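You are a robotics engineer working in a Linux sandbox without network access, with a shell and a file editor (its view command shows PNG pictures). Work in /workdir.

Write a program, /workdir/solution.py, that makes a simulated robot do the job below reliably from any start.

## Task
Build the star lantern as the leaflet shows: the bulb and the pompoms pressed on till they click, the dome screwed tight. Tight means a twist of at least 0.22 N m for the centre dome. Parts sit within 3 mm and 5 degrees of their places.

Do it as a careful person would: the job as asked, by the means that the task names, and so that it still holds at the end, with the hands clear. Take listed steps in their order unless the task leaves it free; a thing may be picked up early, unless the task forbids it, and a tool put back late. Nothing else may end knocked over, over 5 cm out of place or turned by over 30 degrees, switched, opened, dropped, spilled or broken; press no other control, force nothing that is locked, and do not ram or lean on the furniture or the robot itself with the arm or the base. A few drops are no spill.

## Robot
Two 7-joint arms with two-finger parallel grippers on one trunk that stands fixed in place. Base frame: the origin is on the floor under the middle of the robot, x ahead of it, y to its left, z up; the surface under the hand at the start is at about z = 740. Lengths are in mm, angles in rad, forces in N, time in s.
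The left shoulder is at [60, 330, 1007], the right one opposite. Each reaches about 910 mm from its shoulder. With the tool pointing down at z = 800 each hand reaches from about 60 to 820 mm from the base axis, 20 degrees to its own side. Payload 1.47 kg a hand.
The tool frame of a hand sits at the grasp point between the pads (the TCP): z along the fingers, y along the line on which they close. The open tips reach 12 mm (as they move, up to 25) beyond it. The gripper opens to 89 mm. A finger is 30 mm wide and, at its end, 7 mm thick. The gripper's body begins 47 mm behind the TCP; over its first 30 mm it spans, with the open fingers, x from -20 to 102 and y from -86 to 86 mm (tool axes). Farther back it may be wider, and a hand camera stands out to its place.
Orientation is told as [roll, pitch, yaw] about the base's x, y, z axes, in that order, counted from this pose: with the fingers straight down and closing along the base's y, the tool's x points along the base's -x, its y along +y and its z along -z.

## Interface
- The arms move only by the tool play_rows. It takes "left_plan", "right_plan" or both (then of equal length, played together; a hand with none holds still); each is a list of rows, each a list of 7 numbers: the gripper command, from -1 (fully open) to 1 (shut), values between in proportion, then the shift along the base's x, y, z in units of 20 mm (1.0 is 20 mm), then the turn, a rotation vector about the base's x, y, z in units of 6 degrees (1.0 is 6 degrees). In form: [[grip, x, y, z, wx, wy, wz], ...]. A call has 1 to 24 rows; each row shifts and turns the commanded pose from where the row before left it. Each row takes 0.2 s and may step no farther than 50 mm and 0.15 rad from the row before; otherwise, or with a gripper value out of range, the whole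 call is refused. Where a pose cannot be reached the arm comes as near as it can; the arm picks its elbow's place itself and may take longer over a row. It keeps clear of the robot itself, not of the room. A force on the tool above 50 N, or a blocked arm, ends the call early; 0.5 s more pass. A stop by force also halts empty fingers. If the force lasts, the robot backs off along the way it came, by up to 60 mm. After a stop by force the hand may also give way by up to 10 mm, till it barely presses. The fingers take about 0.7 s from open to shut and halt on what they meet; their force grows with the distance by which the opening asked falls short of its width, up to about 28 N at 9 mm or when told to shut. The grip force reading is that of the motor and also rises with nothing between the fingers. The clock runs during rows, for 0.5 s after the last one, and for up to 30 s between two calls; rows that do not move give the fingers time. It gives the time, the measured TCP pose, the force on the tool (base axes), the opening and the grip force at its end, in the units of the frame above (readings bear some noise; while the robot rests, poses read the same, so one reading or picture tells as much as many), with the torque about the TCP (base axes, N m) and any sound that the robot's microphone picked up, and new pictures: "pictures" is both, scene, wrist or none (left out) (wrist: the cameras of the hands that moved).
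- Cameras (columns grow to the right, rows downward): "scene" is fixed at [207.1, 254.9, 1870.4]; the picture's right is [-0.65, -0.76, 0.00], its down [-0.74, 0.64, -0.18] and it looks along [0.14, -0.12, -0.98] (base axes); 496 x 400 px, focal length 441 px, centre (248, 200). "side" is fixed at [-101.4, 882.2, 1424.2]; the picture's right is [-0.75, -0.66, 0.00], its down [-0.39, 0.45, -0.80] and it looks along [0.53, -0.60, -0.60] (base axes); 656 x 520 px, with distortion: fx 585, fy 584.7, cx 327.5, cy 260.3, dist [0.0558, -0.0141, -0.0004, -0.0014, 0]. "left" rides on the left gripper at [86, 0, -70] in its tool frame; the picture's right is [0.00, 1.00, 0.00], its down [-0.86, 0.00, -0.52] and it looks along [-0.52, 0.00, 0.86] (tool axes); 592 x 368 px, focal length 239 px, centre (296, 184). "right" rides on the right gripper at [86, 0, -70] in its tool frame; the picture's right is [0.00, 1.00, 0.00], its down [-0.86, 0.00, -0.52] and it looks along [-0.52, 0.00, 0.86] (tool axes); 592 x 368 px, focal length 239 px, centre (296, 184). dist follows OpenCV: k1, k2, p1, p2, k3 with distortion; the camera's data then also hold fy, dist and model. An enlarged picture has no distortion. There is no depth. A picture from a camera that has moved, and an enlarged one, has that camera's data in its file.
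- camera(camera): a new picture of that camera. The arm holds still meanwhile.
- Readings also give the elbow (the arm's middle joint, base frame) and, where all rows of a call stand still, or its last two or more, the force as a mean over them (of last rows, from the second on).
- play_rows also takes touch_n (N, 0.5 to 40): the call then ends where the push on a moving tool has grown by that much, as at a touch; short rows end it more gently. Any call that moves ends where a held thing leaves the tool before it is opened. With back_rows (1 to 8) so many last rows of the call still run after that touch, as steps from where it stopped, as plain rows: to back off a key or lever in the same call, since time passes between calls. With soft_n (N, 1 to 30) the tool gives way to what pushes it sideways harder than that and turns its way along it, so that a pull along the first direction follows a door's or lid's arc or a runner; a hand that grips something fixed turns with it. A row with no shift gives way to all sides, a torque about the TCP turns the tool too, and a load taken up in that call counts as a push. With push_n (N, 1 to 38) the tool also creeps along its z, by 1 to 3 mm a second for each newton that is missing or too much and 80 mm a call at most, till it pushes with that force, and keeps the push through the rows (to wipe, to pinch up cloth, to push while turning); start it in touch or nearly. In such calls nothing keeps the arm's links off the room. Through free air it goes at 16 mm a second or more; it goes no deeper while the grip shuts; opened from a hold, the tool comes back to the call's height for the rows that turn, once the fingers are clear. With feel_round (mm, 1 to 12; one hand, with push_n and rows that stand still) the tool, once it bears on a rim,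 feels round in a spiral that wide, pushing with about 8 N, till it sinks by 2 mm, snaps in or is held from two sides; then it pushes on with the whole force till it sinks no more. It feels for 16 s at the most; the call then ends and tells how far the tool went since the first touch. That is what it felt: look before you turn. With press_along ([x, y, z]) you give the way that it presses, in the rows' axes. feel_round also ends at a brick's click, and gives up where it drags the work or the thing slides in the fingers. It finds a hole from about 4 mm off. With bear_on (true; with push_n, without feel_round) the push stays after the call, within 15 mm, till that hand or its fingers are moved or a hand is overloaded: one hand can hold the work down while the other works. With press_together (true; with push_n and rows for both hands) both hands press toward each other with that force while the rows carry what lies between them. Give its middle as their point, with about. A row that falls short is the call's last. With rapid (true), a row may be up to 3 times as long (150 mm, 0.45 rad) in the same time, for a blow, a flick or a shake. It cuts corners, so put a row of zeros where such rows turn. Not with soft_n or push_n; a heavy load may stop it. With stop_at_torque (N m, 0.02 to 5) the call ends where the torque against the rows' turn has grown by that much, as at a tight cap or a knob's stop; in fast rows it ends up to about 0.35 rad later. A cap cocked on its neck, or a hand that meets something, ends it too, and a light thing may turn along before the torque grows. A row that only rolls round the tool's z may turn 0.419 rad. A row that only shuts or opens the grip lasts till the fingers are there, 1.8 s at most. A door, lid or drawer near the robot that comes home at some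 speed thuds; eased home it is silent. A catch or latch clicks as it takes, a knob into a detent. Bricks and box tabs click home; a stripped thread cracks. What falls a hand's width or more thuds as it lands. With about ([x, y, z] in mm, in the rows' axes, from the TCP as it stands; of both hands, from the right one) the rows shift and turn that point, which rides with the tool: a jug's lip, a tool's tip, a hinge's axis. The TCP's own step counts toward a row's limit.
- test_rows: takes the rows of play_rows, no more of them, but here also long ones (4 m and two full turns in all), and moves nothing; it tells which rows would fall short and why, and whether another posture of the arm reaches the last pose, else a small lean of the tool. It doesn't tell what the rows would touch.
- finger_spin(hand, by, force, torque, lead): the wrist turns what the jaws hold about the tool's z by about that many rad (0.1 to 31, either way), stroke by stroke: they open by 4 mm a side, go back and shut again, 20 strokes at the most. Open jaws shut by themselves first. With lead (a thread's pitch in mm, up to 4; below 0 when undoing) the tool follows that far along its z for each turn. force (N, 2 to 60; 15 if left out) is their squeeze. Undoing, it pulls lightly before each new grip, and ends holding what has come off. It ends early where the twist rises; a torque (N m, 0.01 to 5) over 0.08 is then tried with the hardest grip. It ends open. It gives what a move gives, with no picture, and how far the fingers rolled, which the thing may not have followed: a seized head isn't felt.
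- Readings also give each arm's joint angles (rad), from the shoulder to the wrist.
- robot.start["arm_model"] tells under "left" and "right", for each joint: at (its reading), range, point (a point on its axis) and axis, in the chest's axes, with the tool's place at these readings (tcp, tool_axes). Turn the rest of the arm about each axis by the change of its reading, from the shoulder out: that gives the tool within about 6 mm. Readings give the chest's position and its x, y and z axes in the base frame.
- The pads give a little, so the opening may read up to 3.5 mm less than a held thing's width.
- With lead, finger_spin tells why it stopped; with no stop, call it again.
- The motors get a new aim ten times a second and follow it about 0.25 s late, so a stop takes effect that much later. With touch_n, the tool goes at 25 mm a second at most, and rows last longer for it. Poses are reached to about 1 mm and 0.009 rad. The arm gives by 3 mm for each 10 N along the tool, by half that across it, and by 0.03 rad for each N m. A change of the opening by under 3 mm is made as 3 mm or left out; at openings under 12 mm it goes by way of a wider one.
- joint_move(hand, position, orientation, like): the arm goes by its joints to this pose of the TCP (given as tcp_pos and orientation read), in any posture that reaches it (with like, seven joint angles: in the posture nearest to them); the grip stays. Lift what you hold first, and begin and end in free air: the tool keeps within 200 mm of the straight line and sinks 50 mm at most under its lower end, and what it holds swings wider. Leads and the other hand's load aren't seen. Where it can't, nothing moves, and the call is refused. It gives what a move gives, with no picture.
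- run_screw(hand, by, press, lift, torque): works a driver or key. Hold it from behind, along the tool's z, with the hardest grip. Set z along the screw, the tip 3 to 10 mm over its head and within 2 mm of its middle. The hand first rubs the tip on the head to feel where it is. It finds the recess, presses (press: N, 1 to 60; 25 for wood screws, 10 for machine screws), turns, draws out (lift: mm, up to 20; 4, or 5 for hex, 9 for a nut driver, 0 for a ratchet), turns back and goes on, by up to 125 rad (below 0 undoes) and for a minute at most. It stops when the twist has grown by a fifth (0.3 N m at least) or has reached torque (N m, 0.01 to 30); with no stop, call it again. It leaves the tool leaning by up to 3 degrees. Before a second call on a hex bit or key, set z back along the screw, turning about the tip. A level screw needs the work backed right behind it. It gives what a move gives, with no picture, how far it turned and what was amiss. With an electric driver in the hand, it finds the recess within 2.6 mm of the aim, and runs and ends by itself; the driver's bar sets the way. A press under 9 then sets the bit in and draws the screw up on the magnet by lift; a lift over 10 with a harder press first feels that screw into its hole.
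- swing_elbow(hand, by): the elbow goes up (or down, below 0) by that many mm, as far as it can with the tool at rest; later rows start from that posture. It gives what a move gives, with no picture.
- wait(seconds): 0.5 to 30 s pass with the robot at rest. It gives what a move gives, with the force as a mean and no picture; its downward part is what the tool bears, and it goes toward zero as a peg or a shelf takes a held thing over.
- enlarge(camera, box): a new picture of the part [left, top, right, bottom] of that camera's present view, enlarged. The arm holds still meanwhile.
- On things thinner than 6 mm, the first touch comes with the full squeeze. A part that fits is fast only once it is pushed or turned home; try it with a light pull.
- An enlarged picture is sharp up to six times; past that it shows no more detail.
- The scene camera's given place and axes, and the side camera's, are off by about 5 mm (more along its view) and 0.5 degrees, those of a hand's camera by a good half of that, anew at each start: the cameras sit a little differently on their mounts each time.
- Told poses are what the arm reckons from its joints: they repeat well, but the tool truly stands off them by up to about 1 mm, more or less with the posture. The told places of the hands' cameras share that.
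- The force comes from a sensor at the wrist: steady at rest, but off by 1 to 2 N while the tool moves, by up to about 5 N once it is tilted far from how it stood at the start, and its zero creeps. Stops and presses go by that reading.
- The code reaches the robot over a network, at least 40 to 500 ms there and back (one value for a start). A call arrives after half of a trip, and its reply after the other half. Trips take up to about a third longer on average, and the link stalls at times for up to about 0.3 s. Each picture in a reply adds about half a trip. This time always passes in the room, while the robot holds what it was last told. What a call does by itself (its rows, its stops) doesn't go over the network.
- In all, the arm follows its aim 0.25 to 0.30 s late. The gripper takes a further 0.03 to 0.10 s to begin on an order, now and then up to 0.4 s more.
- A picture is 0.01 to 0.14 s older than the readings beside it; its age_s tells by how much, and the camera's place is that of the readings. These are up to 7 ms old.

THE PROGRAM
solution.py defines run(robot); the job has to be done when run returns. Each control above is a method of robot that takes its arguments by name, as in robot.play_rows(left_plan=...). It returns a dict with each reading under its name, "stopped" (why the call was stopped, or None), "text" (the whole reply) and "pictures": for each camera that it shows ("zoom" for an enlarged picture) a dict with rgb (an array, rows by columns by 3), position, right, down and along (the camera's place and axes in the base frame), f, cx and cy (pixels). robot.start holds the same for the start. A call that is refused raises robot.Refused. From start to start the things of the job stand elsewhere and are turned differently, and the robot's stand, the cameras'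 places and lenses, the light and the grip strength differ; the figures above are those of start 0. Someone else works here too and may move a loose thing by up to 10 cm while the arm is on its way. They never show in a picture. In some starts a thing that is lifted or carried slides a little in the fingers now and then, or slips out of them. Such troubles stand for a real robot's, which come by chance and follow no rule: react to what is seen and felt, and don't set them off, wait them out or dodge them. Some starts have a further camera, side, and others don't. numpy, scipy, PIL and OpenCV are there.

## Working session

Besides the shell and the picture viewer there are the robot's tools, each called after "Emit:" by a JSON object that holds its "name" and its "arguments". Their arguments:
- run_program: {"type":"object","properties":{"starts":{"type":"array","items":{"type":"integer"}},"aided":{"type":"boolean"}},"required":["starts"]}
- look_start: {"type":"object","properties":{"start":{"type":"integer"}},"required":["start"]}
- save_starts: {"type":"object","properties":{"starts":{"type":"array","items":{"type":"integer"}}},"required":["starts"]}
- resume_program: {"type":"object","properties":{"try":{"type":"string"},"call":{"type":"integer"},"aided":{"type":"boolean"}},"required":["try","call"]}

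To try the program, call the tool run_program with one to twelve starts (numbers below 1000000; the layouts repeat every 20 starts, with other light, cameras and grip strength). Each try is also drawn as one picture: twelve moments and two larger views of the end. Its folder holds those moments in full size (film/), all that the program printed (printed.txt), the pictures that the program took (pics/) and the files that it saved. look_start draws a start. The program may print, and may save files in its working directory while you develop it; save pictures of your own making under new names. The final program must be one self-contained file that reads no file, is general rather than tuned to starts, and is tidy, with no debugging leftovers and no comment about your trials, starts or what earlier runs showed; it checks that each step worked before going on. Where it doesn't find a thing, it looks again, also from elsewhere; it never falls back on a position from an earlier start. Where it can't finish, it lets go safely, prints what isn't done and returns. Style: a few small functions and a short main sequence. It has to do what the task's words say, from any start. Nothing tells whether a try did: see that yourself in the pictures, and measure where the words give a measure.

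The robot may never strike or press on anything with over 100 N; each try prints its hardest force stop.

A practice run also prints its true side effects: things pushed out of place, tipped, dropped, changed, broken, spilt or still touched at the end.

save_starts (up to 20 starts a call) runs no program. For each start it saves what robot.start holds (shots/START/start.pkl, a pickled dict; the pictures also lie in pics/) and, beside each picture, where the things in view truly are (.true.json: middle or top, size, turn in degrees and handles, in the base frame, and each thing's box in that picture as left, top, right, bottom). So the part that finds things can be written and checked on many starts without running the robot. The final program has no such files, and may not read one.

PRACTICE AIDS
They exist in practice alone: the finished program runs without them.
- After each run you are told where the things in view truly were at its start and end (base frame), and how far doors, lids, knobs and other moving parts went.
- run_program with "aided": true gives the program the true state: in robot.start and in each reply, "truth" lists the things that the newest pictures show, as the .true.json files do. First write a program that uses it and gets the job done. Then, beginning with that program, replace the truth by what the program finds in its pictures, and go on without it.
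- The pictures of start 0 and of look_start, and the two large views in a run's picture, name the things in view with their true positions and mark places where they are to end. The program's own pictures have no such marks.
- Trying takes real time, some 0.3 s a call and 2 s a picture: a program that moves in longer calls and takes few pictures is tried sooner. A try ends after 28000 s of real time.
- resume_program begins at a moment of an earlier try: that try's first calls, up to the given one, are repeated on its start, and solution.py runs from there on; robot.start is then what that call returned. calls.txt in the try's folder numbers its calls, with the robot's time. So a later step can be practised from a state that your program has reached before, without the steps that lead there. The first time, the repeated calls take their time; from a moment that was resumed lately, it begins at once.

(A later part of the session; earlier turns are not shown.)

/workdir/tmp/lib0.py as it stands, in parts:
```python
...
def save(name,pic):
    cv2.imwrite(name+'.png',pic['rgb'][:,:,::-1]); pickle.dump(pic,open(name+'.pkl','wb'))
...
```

```bash
cd /workdir && sed -n 480,967p solution.py
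```

```text
        self.width, self.force = reply[self.side + '_width'], reply[self.side + '_force']
        self.joints = reply[self.side + '_joint angles']
        self.heard += reply['text'].partition('heard:')[2]

    def bearing(self, T):
        return np.arctan2(*(T[:2, 3] - self.shoulder[:2])[::-1])

    def wrist(self, T):
        """How far the wrist stands from its clockwise end at this pose, out of one turn."""
        return (np.arctan2(-T[0, 1], T[1, 1]) - self.bearing(T)) % (2 * pi)

    def swing(self, T):
        """The turn about the vertical that takes the tool to T without passing the wrist's end."""
        now = np.unwrap([pi + self.sign * self.joints[6], self.wrist(self.tool)])[1]    # it may be just past an end
        return self.wrist(T) + self.bearing(T) - now - self.bearing(self.tool)

    def reaches(self, T, slack=0):
        """Whether T lies in the arm's easy range, widened by slack (in mm and degrees)."""
        x, y, z = at(T, (0, 0, -247)) - self.shoulder
        return np.hypot(np.hypot(x, y) - 76, z) < 628 + slack and abs(self.wrist(T) - pi) < radians(158 + slack)

    def poses(self, kind, place, hold, slack=0):
        """The tool's poses within reach that have a part, held so, at a place."""
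        return [T for T in (place @ turn @ inv(hold) for turn in kind.turns) if self.reaches(T, slack)]

    def play(self, steps, **options):
        """Play rows of shifts and turns. Tells why they were stopped, if they were."""
        rows = [[1 - self.opening / 44.5, *map(float, step)] for step in steps / np.repeat([20, radians(6)], 3)]
        for first in range(0, len(rows), 24):
            reply = self.robot.play_rows(**{self.side + '_plan': rows[first:first + 24]}, **options)
            self.read(reply)
            if self.held and abs(self.width - self.held.width) > 2.5:
                kind, self.held = self.held, None
                raise Setback(f'the {kind.name} is not properly in the fingers')
            if reply['stopped']:
                return reply['stopped']
        return ''

    def go(self, T, step=45, **options):
        """Move the tool straight to T. Tells why it was stopped, if it was."""
        shift, swing = (T - self.tool)[:3, 3], self.swing(T)
        lean = turn_of(T @ inv(self.tool) @ pose(rz=-swing))
        count = 1 + int(max(norm(shift) / step, (abs(swing) + norm(lean)) / 0.14))
        if options:     # a touch is measured from the start of its call, so there must be only one
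            count = min(count, 24)
        way = [pose(0, 0, 0, *lean * t) @ pose(rz=swing * t) for t in np.linspace(0, 1, count + 1)]
        return self.play([[*shift / count, *turn_of(b @ inv(a))] for a, b in zip(way, way[1:])], **options)

    def travel(self, T, step=45):
        """Move through free air."""
        if self.go(T, step) or norm((T - self.tool)[:3, 3]) > 10:
            raise Setback(f'the {self.side} arm did not get through')

    def descend(self, T, enough=0):
        """Move down slowly. Nothing should be in the way, except within enough of the end."""
        if self.go(T, 5, touch_n=5) or self.force[2] > 3.5:
            if not enough or (self.tool - T)[2, 3] > enough:
                raise Setback(f'the {self.side} hand met something on its way down')
            self.rise(self.tool[2, 3] + 1.5)

    def inward(self):
        """The horizontal direction toward the shoulder. A push from below bends the arm the other way."""
        return unit((self.shoulder - self.tool[:3, 3]) * (1, 1, 0))

    def park(self):
        """Go to the side of the table; by the joints if the arm is stuck or far from its usual posture."""
        place = pose(330, self.sign * 520, 1020)
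        T = place @ pose(rz=self.bearing(place) + pi) @ DOWN
        self.rise()
        with suppress(Setback):
            self.travel(T)
            if abs(np.subtract(self.joints, POSTURE)).max() < 1.5:
                return
        self.rise(950)
        with suppress(self.robot.Refused):
            self.read(self.robot.joint_move(
                hand=self.side, position=T[:3, 3].tolist(), like=POSTURE,
                orientation=Rotation.from_matrix((T @ DOWN)[:3, :3]).as_euler('xyz').tolist()))
        self.travel(T)

    def rise(self, z=TRAVEL):
        if self.tool[2, 3] < z - 1:
            self.go(raised(self.tool, z), 15)

    def grip(self, opening, held=None):
        """Set the fingers' opening; held is the kind of part that they should then hold."""
        self.held = held
        if opening != self.opening:
            self.opening = opening
            self.play(np.zeros((1, 6)))

    def let_go(self):
        """Lower what the hand holds till it rests on something, and come away."""
        self.held = None
        if self.opening == 0 and self.width > 5:
            self.go(raised(self.tool, TABLE + tip(self.width)), 3, touch_n=4)
        if self.width > 5:
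            self.grip(max(self.opening, min(89, self.width + 8)))
        self.rise()

    def picture(self, middle, half):
        """An enlarged picture around a pixel; half is its share of the whole view."""
        half = min(half, 1) * CENTRE
        middle = np.clip(middle, half, 2 * CENTRE - half)
        reply = self.robot.enlarge(camera=self.side, box=np.r_[middle - half, middle + half].tolist())
        return reply['pictures']['zoom']

    def look(self, target, radius, load=Shape()):
        """A view of what lies within radius of a point; the fingers and their load are in the way."""
        camera = self.tool @ self.mount
        x, y, z = at(inv(camera), target)
        picture = self.picture(CENTRE + np.array([x, y]) * FOCAL / z, radius * FOCAL / z / CENTRE[1])
        return View(picture, camera, (load + fingers(self.width)).moved(self.tool))

    def calibrate(self):
        """Find where the camera sits on the hand, from a picture of the fingers."""
        self.grip(55)
        picture, told = self.picture(CENTRE + (0, 75), 0.42), np.eye(4)
        told[:3] = np.transpose([picture[key] for key in ('right', 'down', 'along', 'position')])
        told[:3, :3] = Rotation.from_matrix(told[:3, :3]).as_matrix()
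        view, edges = View(picture, told, Shape()), Shape(fingers(self.width).edges)
        seen = view.search(edges, self.tool, (12, 9, 12, 0, 0, 0), 1)
        seen, agreement = view.refine(edges, seen, (3, 3, 3, 0.002, 0.002, 0.002), 1.5)
        if agreement < 0.7:
            raise Setback(f'the {self.side} camera does not show its fingers clearly')
        self.mount = inv(seen) @ told


# ---------------------------------------------------------------- building

class Job:
    def __init__(self, robot):
        self.arms = Arm(robot, 'left'), Arm(robot, 'right')
        self.frame = pose(490, 200, TABLE)      # pose of the frame; until it is found, the middle of the search
        self.fitted = []        # parts on it, with poses in its own frame
        self.loose = []         # parts that were seen lying about
        self.spots = []         # where parts lay before they were taken
        self.rims = []          # points on the trays' rims, from each view of the last survey

    def lantern(self):
        return sum((part.shape for part in self.fitted), FRAME)

    def free_seats(self, kind):
        return [seat for seat in kind.seats if not any(part.pose is seat for part in self.fitted)]

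    def spare(self, kind):
        """As many loose parts of this kind as are still needed, the surest first."""
        parts = sorted((part for part in self.loose if part.kind is kind), key=lambda part: -part.agreement)
        return parts[:len(self.free_seats(kind))]

    def obstacles(self):
        parts = [part.shape.points for part in self.loose]
        return np.vstack([at(self.frame, self.lantern().points), *parts, *self.rims])

    def top_near(self, start, end, margin):
        """Height of the tallest thing within margin of the way from start to end."""
        points, way = self.obstacles(), (end - start)[:2]
        across = points[:, :2] - start[:2]
        across -= np.outer((across @ way / (way @ way + 1e-9)).clip(0, 1), way)
        return points[norm(across, axis=1) < margin, 2].max(initial=RIM)

    def make_room(self, arm):
        """Take the other arm out of the way, and get this one ready to travel."""
        for each in self.arms:
            if abs(each.joints[0]) > 1.9 or each is not arm and norm(abs(each.tool[:2, 3]) - (330, 520)) > 10:
                each.park()
        arm.rise()

    def overview(self, x, y, heading, radius):
        """A view of the table around a place, from about this side."""
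        arm = self.arms[int(y < 0)]
        self.make_room(arm)
        turns = np.sign(y) * (heading + np.arange(25) / 4)
        arm.travel(next(filter(arm.reaches, (pose(x, y, 1100, rz=turn) @ pose(x=-130) @ DOWN for turn in turns))))
        if arm.mount is None:
            arm.calibrate()
        arm.grip(89)
        return arm.look((x - 20, y, TABLE), radius)

    def find_frame(self, view, span, target=(0, 0, 0)):
        """Look for the frame within span of where it was, most exactly at a point on it. Tells whether it was found."""
        lantern, frame = self.lantern(), self.frame
        if span:
            frame = view.search(lantern, frame, (span, span, 0, 0, 0, min(span / 120, pi / 5)), min(span / 5, 7))
        frame, _ = view.fit(lantern, frame, (7, 7, 0, 0, 0, 0.08 if span else 0.04), 2)
        exact, agreement = view.refine(lantern, frame, (2, 2, 1.5, 0.008, 0.008, 0.01), 1.2)
        if agreement < (0.36 if span else 0.5):
            return False
        level = pose(rz=turn_of(exact @ inv(frame))[2]) @ frame
        self.frame = pose(*(at(exact, target) - at(level, target))[:2]) @ level
        return True

    def track_frame(self, arm, target, load=Shape()):
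        """Measure the frame's pose anew, looking at a point on it, from higher up if need be. Gives that view."""
        for height, radius, span in (0, 90, 0), (0, 130, 20), (1050, 260, 130):
            arm.rise(height)
            view = arm.look(at(self.frame, target), radius, load)
            if self.find_frame(view, span, target):
                return view
        raise Setback('the frame is not where it was')

    def on_leaflet(self, part):
        """Whether what looks like a part is just a picture of one."""
        behind, aside, _ = part.middle - self.frame[:3, 3]
        return behind > LEAFLET and abs(aside) < 170

    def survey(self, kind, sides):
        """Look for the frame and the loose parts, from more of the sides if one of this kind is missing."""
        for arm in self.arms:
            arm.park()
        framed, self.rims = False, []
        for heading, radius in sides:
            for y in 200, -130, 530:
                view = self.overview(np.clip(self.frame[0, 3], 450, 530), y, heading, radius)
                framed = framed or self.find_frame(view, 200)
                if not framed:
                    break
                view.screen += self.lantern().moved(self.frame)
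                self.rims.append(view.rims())
                found = [part for part in find_parts(view) if not self.on_leaflet(part)]
                self.loose = found + [old for old in self.loose if all(norm(old.middle - p.middle) > 20 for p in found)]
            if framed and len(self.spare(kind)) == len(self.free_seats(kind)):
                break
        if not (framed and self.spare(kind)):
            raise Setback(f'no {kind.name if framed else "frame"} was found')

    def overhang(self, T):
        """How far the hand stands out behind the frame, where the leaflet is."""
        return max(0, at(T, PALM.solids[0][1])[:, 0].max() - self.frame[0, 3] - LEAFLET)

    def best_pose(self, arm, kind, place, hold):
        """Of the tool's poses for this, the one with most room around the hand and the least turning."""
        hand, points = fingers(kind.opening) + PALM, self.obstacles()
        points = points[norm(points - place[:3, 3], axis=1) < 170][::3]
        poses = arm.poses(kind, place, hold) or arm.poses(kind, place, hold, 7)
        if not poses:
            raise Setback(f'the {kind.name} is out of reach')
        gaps = np.array([hand.gap(at(inv(T), points)) for T in poses])
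        efforts = np.array([abs(arm.swing(T)) + self.overhang(T) / 10 for T in poses])
        return poses[np.argmin(efforts - np.minimum(gaps, 5 * gaps).clip(max=6))]

    def ease(self, part, grasp):
        """How much room the open fingers lack at a grasp, and the small shift of it with which they lack least."""
        hand, points = fingers(part.kind.opening), np.vstack([self.obstacles(), part.shape.points])
        points = at(inv(grasp), points[norm(points - part.middle, axis=1) < 80][::3])
        shifts = box((-7, -3.5, 0, 3.5, 7), np.linspace(-9, 9, 13), (0, -4))
        lacks = np.array([max(3 - hand.gap(points - shift), 0) + norm(shift / (10, 10, 4)) for shift in shifts])
        return lacks.min(), shifts[lacks.argmin()]

    def relay_spots(self, kind):
        """The emptied spots from which one of the arms could bring such a part to a seat."""
        seat = self.frame @ self.free_seats(kind)[0]
        for spot in self.spots:
            place = raised(pose(*spot.middle - at(spot.pose, kind.middle)) @ spot.pose, spot.pose[2, 3])
            roomy = spot.kind.radius >= kind.radius and self.top_near(spot.middle, spot.middle, 30) < RIM + 1
            if roomy and any(arm.poses(kind, place, hold) and arm.poses(kind, seat, hold)
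                             for arm, hold in product(self.arms, kind.holds)):
                yield Part(kind, place)

    def plan(self, kind):
        """Choose arm, part, hold and goal (a seat, or else a relay spot).

        What suits the other arm least goes first, and a part that is hemmed in goes last.
        """
        spots, options = list(self.relay_spots(kind)), []
        hemmed = {part: self.ease(part, part.pose @ inv(kind.holds[0]))[0] for part in self.spare(kind)}
        for (arm, other), part, hold in product((self.arms, self.arms[::-1]), hemmed, kind.holds):
            if not arm.poses(kind, part.pose, hold):
                continue
            taking = 1000 * hemmed[part] - norm(part.middle - other.shoulder)
            for seat in self.free_seats(kind):
                for T in arm.poses(kind, self.frame @ seat, hold):
                    cost = taking + 5 * self.overhang(T) - norm(T[:3, 3] - other.shoulder)
                    options.append((cost, arm, part, hold, Part(kind, seat)))
            for spot in spots:
                if arm.poses(kind, spot.pose, hold):
                    options.append((taking + 1000 + norm(spot.middle - other.shoulder), arm, part, hold, spot))
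        if not options:
            raise Setback(f'no {kind.name} can be brought to its place')
        return min(options, key=lambda option: option[0])[1:]

    def inspect(self, view, part):
        """Measure a part anew in a close view, and with it the loose parts that lie right beside it."""
        part = view.locate(part, 15, 0.2)
        if not part.sure:
            raise Setback(f'the {part.kind.name} is not where it was')
        for other in self.loose:
            if part.shape.gap(other.shape.points) < 25:
                seen = view.locate(other, 0, 0)
                if seen.sure:
                    other.pose = seen.pose
        return part

    def pick(self, arm, part, hold):
        """Take a loose part, after a last look from just above. Gives it as seen there, and how it is held."""
        kind = part.kind
        above = self.top_near(part.middle, part.middle, 70) + tip(kind.opening) + 8
        self.loose.remove(part)
        self.make_room(arm)
        arm.opening = kind.opening
        grasp = self.best_pose(arm, kind, part.pose, hold)
        arm.travel(raised(grasp, TRAVEL))
        arm.descend(raised(grasp, above))
        part = self.inspect(arm.look(part.middle, kind.radius + 30), part)
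        grasp = self.best_pose(arm, kind, part.pose, hold)
        eased = grasp @ pose(*self.ease(part, grasp)[1])
        arm.travel(raised(eased, above - 2))
        arm.descend(eased, 4.5)
        arm.grip(0, kind)
        self.spots.append(part)
        return part, pose(z=(arm.tool - grasp)[2, 3]) @ hold

    def carry(self, arm, hold, place):
        """Bring the held part to just above a place."""
        kind = arm.held
        T = self.best_pose(arm, kind, place, hold)
        start, end = at(arm.tool @ hold, kind.middle), at(place, kind.middle)
        hang = (T - place)[2, 3] + 10
        high = hang + self.top_near(start, end, max(kind.radius, 40) + 20)
        arm.rise(high)
        arm.travel(raised(T, high), 30)
        low = hang + self.top_near(end, end, kind.radius + 5)
        if low < high - 5:
            arm.descend(raised(T, low))

    def lower(self, arm, hold, place, stop_above, feel=False):
        """Lower the held part toward a place till it touches. Gives its height over that place."""
        T = min((place @ turn @ inv(hold) for turn in arm.held.turns), key=lambda T: abs(arm.swing(T)))
        arm.go(raised(T, arm.tool[2, 3] - 2))
        if arm.go(pose(z=stop_above) @ T, 2, touch_n=4) and feel and (arm.tool - T)[2, 3] > arm.held.sink + 2:
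            arm.play(np.zeros((3, 6)), push_n=8, feel_round=3)
        return (arm.tool - T)[2, 3]

    def set_down(self, arm, hold, spot):
        self.carry(arm, hold, spot.pose)
        self.lower(arm, see_hold(arm, hold), spot.pose, -8)
        arm.grip(spot.kind.opening)
        self.loose.append(Part(spot.kind, spot.pose, 1))

    def seat(self, arm, hold, part):
        """Bring the held part onto its seat, which it should meet at a known height."""
        kind, seen = part.kind, hold
        for _ in range(4):
            self.carry(arm, seen, self.frame @ part.pose)
            seen, aimed, hover = see_hold(arm, hold), self.frame, arm.tool
            self.track_frame(arm, part.middle, kind.shape.moved(seen))
            if norm((self.frame - aimed)[:3, 3]) + norm((arm.tool - hover)[:3, 3]) < 12:
                arm.heard = ''
                drop = kind is POINT
                height = self.lower(arm, seen, self.frame @ part.pose, kind.sink - (1 if drop else 5), not drop)
                if abs(height - kind.sink) < 3:
                    return
        raise Setback(f'the {kind.name} did not go onto its seat')

    def draw_nearer(self, arm):
        """Slide the lantern, held by its dome, toward the robot if a stud is at the end of the arms' reach."""
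        studs = at(self.frame, [seat[:3, 3] for seat in POMPOM.seats])
        excess = max(min(norm((stud - each.shoulder)[:2]) for each in self.arms) for stud in studs) - 680
        if excess > 0:
            arm.go(pose(x=-excess) @ arm.tool, 3, touch_n=12)
            self.frame = pose(*(arm.tool - self.frame)[:2, 3]) @ self.frame

    def check(self, arm, part):
        """Look whether a part that was let go sits in its place."""
        others = self.lantern()
        self.fitted.append(part)
        for height in TRAVEL, 940, 1010:
            arm.rise(height)
            view = self.track_frame(arm, part.middle)
            view.screen += others.moved(self.frame)
            place = self.frame @ part.pose
            seen, agreement = view.refine(part.kind.shape, place, (1, 1, 0.5, 0.01, 0.01, 0.02 * (not part.kind.round)))
            if agreement > 0.45 and norm(at(seen - place, part.kind.middle)) < 3:
                return
        self.fitted.remove(part)
        raise Setback(f'the {part.kind.name} does not sit in its place')

    def move_one(self, kind):
        """Fit one part of this kind, or move it to a spot from which that can be done."""
        arm, part, hold, goal = self.plan(kind)
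        part, hold = self.pick(arm, part, hold)
        if not any(goal.pose is seat for seat in kind.seats):
            return self.set_down(arm, hold, goal)
        try:
            self.seat(arm, hold, goal)
        except Setback:
            if arm.held:
                self.set_down(arm, hold, part)
            raise
        if kind in (BULB, POMPOM):
            press_home(arm, kind)
        if kind is DOME:
            screw_tight(arm, self.frame[:3, 3])
            self.draw_nearer(arm)
        arm.grip(kind.width + 7 if kind is POINT else kind.opening)
        self.check(arm, goal)

    def fit_all(self, kind):
        """Fit every part of this kind; after a setback, look around and try again. Tells whether it worked."""
        setbacks, lost = 0, False
        for _ in range(2 * len(kind.seats) + 7):
            try:
                if lost or not self.spare(kind):
                    self.survey(kind, np.roll(SIDES, -max(setbacks - 1, 0), 0))
                lost = False
                self.move_one(kind)
            except Setback as setback:
                print(setback)
                setbacks, lost = setbacks + 1, True
                for arm in self.arms:
                    arm.let_go()
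            if setbacks == 6 or not self.free_seats(kind):
                break
        return not self.free_seats(kind)


def see_hold(arm, hold):
    """How the held part sits in the fingers now: it may have slid along them, sunk or tipped."""
    kind = arm.held
    view = arm.look(at(arm.tool @ hold, kind.middle), kind.radius + 20)
    pivot = pose(y=at(hold, (-109.1, 0, 0))[1] if kind is ARC else 0, z=15)
    shape, start = kind.shape.moved(inv(pivot) @ hold), arm.tool @ pivot
    slide = np.array([3, 0.3, 0, 0, 0, 0.3] if kind is ARC else [18, 0.3, 0, 0, 0, 0 if kind.round else 0.03])
    level, agreement = view.fit(shape, start, slide + (0, 0, 1, 0, 0, 0), 1)
    rough = view.search(shape, start, slide + (0, 0, 10, 0, 0.3, 0), 1.5 + kind.radius / 50)
    free, better = view.fit(shape, rough, np.minimum(slide, (2, 1, 0, 0, 0, 0.03)) + (0, 0, 2, 0, 0.1, 0), 1)
    return pivot @ inv(start) @ (free if better > agreement + 0.08 else level) @ inv(pivot) @ hold


def press_home(arm, kind):
    """Press the held part on till it clicks; with the fingertips if the grip alone won't do."""
    def press(T, forces):
        for force in forces:
            if 'snap' not in arm.heard:
                arm.go(pose(*8 * arm.inward() - (0, 0, 23)) @ T, 1.1, touch_n=force)

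    grasp = arm.tool
    press(grasp, (14, 24))
    if 'snap' not in arm.heard:
        top = pose(z=2 * kind.middle[2] - kind.grip[1] + tip(0)) @ grasp
        arm.grip(kind.opening)
        arm.go(pose(z=8) @ top, 10)
        arm.grip(0)
        press(top, (28, 35, 40))
        arm.go(pose(z=20) @ top, 10)
    if 'snap' not in arm.heard:
        raise Setback(f'the {kind.name} did not click')


def screw_tight(arm, hub):
    """Screw the held dome down in strokes and tighten it, twice over, pressing the frame onto the table."""
    def twist(angle, step, **options):
        return 'torque' in arm.play(np.tile([0, 0, 0, 0, 0, -step], (int(angle / step), 1)), **options)

    def grip_anew(middle):
        arm.grip(DOME.width + 18)
        arm.play(np.zeros((3, 6)))
        arm.go(pose(*middle[:2], TABLE + 86, rz=arm.bearing(arm.tool) + radians(330)) @ DOWN)
        arm.grip(0, DOME)

    def tighten(push):
        arm.play(np.tile([*arm.inward() * push / 40, 0, 0, 0], (6, 1)), push_n=push)
        return twist(0.2, 0.009, push_n=push, stop_at_torque=0.32)

    push = 15
    for stroke in range(8):
        grip_anew(arm.tool[:3, 3] if stroke else hub)
        if twist(radians(265), 0.14, push_n=6, stop_at_torque=0.07):
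            if tighten(push) and tighten(push):
                return
            push = min(push + 4, 23)
    raise Setback('the dome did not come tight')


def run(robot):
    job = Job(robot)
    try:
        for kind in STEPS:
            if not job.fit_all(kind):
                break
        for arm in job.arms:
            arm.park()
    except (Setback, robot.Refused) as trouble:
        print(trouble)
        for arm in job.arms:
            arm.let_go()
    missing = [f'{len(job.free_seats(kind))} x {kind.name}' for kind in STEPS if job.free_seats(kind)]
    print('Not fitted: ' + ', '.join(missing) if missing else 'The lantern is built.')
```

```bash
cd /workdir; ls runs/035_start118/pics | wc -l; grep -n "" runs/035_start118/calls.txt | sed -n 85,200p | cut -c1-220
```

```text
190
85:85 181.9 s play_rows
86:86 183.3 s play_rows
87:87 183.4 s enlarge
88:88 191.7 s play_rows
89:89 192.9 s play_rows
90:90 198.3 s play_rows
91:91 199.5 s play_rows
92:92 199.6 s enlarge
93:93 207.3 s play_rows
94:94 208.5 s play_rows
95:95 213.0 s play_rows
96:96 213.1 s enlarge
97:97 220.8 s play_rows
98:98 223.4 s play_rows
99:99 227.2 s play_rows
100:100 227.2 s enlarge
101:101 228.2 s play_rows
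102:102 229.7 s play_rows
103:103 231.4 s play_rows
104:104 233.0 s play_rows
105:105 237.4 s play_rows
106:106 239.0 s play_rows
107:107 239.0 s enlarge
108:108 239.5 s enlarge
109:109 240.6 s play_rows
110:110 243.8 s play_rows
111:111 244.8 s play_rows
112:112 246.6 s play_rows
113:113 246.6 s enlarge
114:114 250.5 s play_rows
115:115 254.3 s play_rows
116:116 254.4 s enlarge
117:117 255.7 s play_rows
118:118 257.3 s play_rows
119:119 258.8 s play_rows
120:120 259.9 s play_rows
121:121 260.8 s play_rows
122:122 263.0 s play_rows
123:123 266.0 s play_rows
124:124 266.8 s play_rows
125:125 270.6 s play_rows
126:126 271.6 s play_rows
127:127 271.7 s enlarge
128:128 280.3 s play_rows
129:129 284.4 s play_rows
130:130 284.4 s enlarge
131:131 291.8 s play_rows
132:132 295.6 s play_rows
133:133 295.6 s enlarge
134:134 302.9 s play_rows
135:135 306.7 s play_rows
136:136 306.8 s enlarge
137:137 307.9 s play_rows
138:138 309.3 s play_rows
139:139 311.0 s play_rows
140:140 312.0 s play_rows
141:141 313.0 s play_rows
142:142 315.0 s play_rows
143:143 318.0 s play_rows
144:144 318.9 s play_rows
145:145 321.7 s play_rows
146:146 323.4 s play_rows
147:147 323.5 s enlarge
148:148 331.0 s play_rows
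149:149 333.0 s play_rows
150:150 333.1 s enlarge
151:151 338.7 s play_rows
152:152 340.7 s play_rows
153:153 340.8 s enlarge
154:154 347.3 s play_rows
155:155 351.1 s play_rows
156:156 351.2 s enlarge
157:157 352.3 s play_rows
158:158 353.7 s play_rows
159:159 355.4 s play_rows
160:160 357.2 s play_rows
161:161 360.1 s play_rows
162:162 362.6 s play_rows
163:163 362.7 s enlarge
164:164 363.2 s enlarge
165:165 364.3 s play_rows
166:166 367.7 s play_rows
167:167 368.9 s play_rows
168:168 370.7 s play_rows
169:169 370.7 s enlarge
170:170 376.6 s play_rows
171:171 379.8 s play_rows
172:172 383.6 s play_rows
173:173 383.7 s enlarge
174:174 384.7 s play_rows
175:175 386.1 s play_rows
176:176 387.6 s play_rows
177:177 389.5 s play_rows
178:178 394.9 s play_rows
179:179 397.4 s play_rows
180:180 397.5 s enlarge
181:181 398.0 s enlarge
182:182 399.2 s play_rows
183:183 403.1 s play_rows
184:184 404.5 s play_rows
185:185 405.3 s play_rows
186:186 406.9 s play_rows
187:187 407.0 s enlarge
188:188 407.4 s enlarge
189:189 408.4 s play_rows
190:190 411.8 s play_rows
191:191 412.8 s play_rows
192:192 414.6 s play_rows
193:193 414.7 s enlarge
194:194 418.4 s play_rows
195:195 423.4 s play_rows
196:196 423.4 s enlarge
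197:197 424.3 s play_rows
198:198 425.3 s play_rows
199:199 427.1 s play_rows
200:200 428.9 s play_rows
```

```bash
cd /workdir && mkdir -p tmp && python3 - <<'E'
from PIL import Image, ImageDraw
import glob
names=[95,109,115,120,143,155,159,163,166,178,182,189]
W,H=480,300
M=Image.new('RGB',(W*4,H*3))
for i,n in enumerate(names):
    f=glob.glob(f'runs/035_start118/pics/{n:03d}_zoom.png')
    if not f: continue
    im=Image.open(f[0]).convert('RGB').resize((W,H))
    ImageDraw.Draw(im).text((5,5),str(n),fill=(255,255,0))
    M.paste(im,((i%4)*W,(i//4)*H))
M.save('tmp/m118.png')
E
```

```text
(no output)
```

View /workdir/tmp/m118.png

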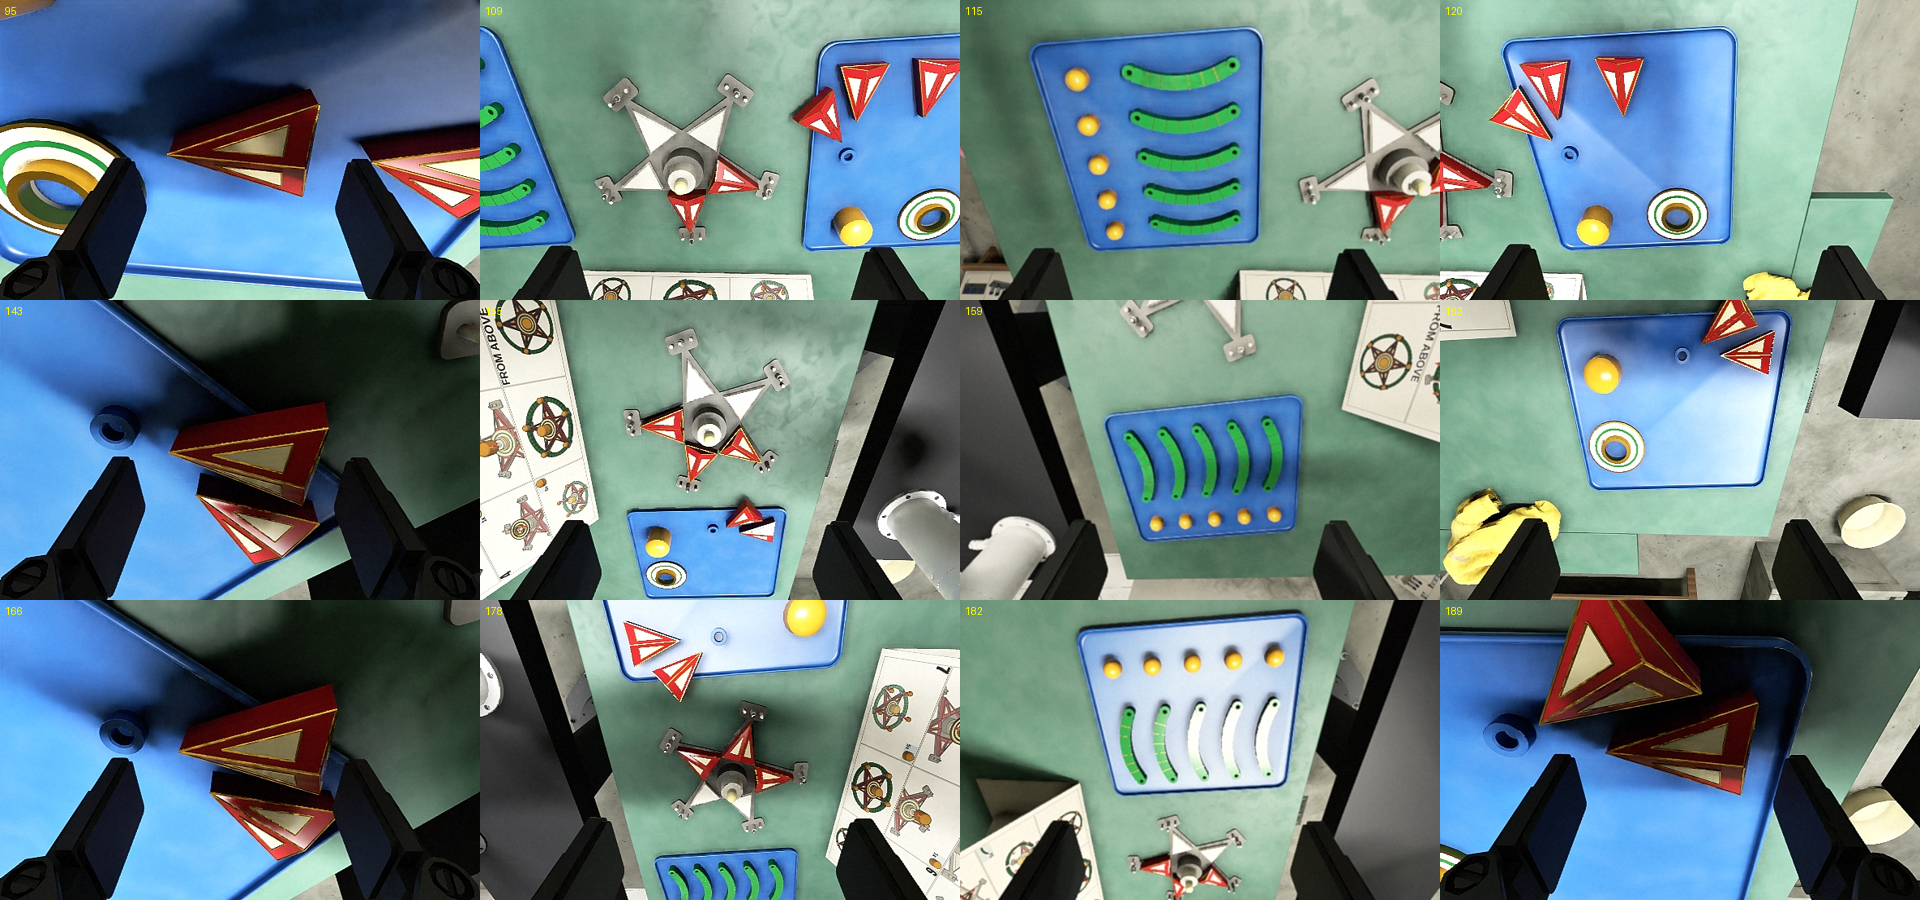

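```bash
cd /workdir && python3 - <<'E'
from PIL import Image, ImageDraw
import glob
runs=sorted(glob.glob('runs/035_start*'))
print(Image.open(sorted(glob.glob(runs[0]+'/film/*'))[-1]).size, Image.open(runs[0]+'/film.png').size)
W,H=480,300
M=Image.new('RGB',(W*4,H*3))
for i,r in enumerate(runs):
    f=sorted(glob.glob(r+'/film/*'))[-1]
    im=Image.open(f).convert('RGB').resize((W,H))
    ImageDraw.Draw(im).text((5,5),r[5:],fill=(255,255,0))
    M.paste(im,((i%4)*W,(i//4)*H))
M.save('tmp/m035.png')
E
```

```text
(640, 400) (1280, 1000)
```

View /workdir/runs/035_start403/film.png

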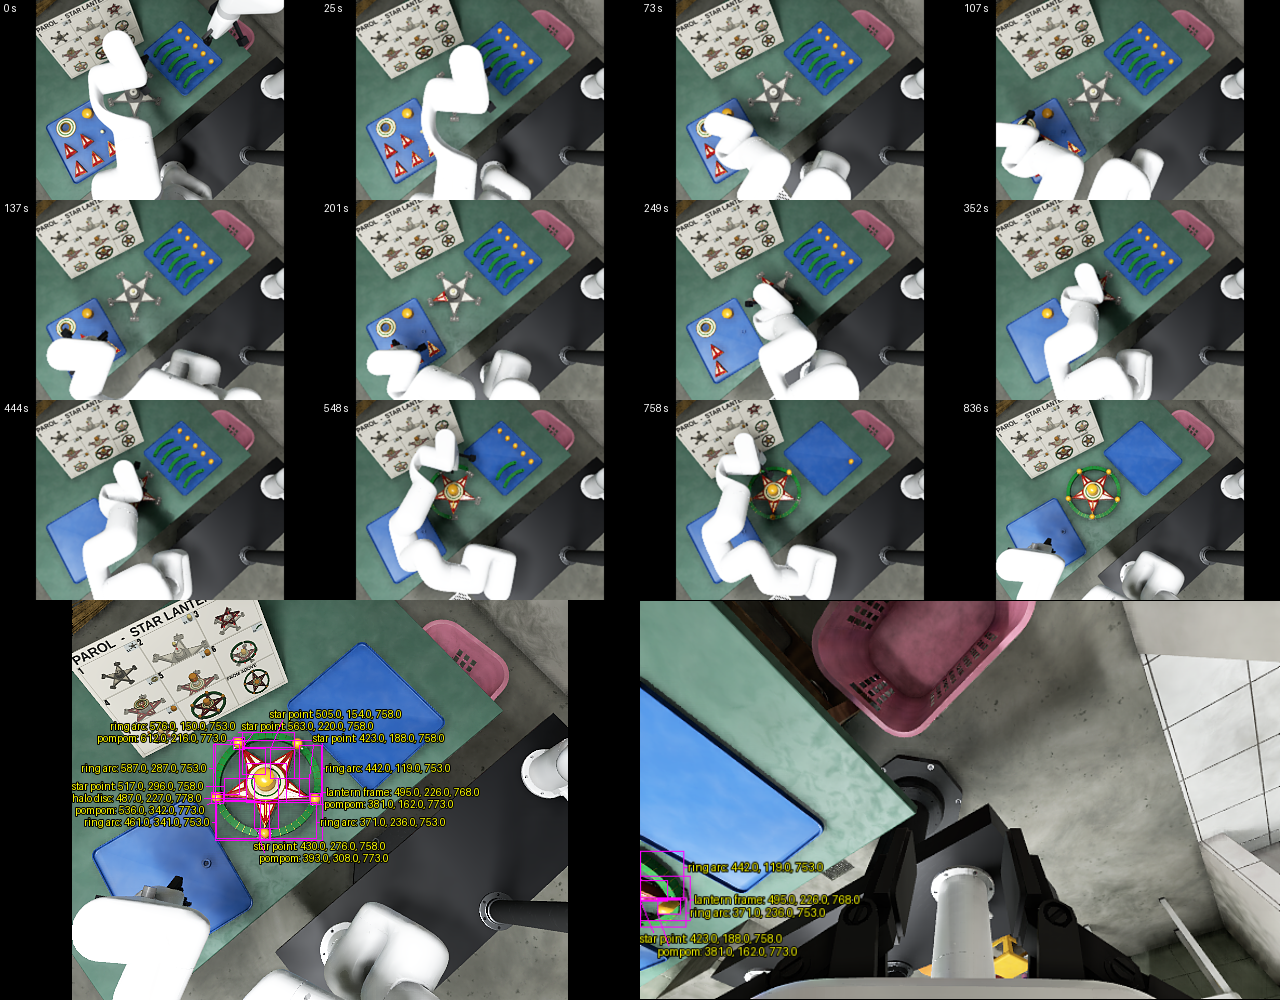

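```bash
cd /workdir && python3 - <<'E'
from PIL import Image, ImageDraw
import glob
runs=sorted(glob.glob('runs/035_start*'))
W,H=480,300
M=Image.new('RGB',(W*4,H*3))
for i,r in enumerate(runs):
    f=sorted(glob.glob(r+'/pics/*_zoom.png'))[-1]
    im=Image.open(f).convert('RGB').resize((W,H))
    ImageDraw.Draw(im).text((5,5),r[5:],fill=(255,255,0))
    M.paste(im,((i%4)*W,(i//4)*H))
M.save('tmp/m035b.png')
E
```

```text
(no output)
```

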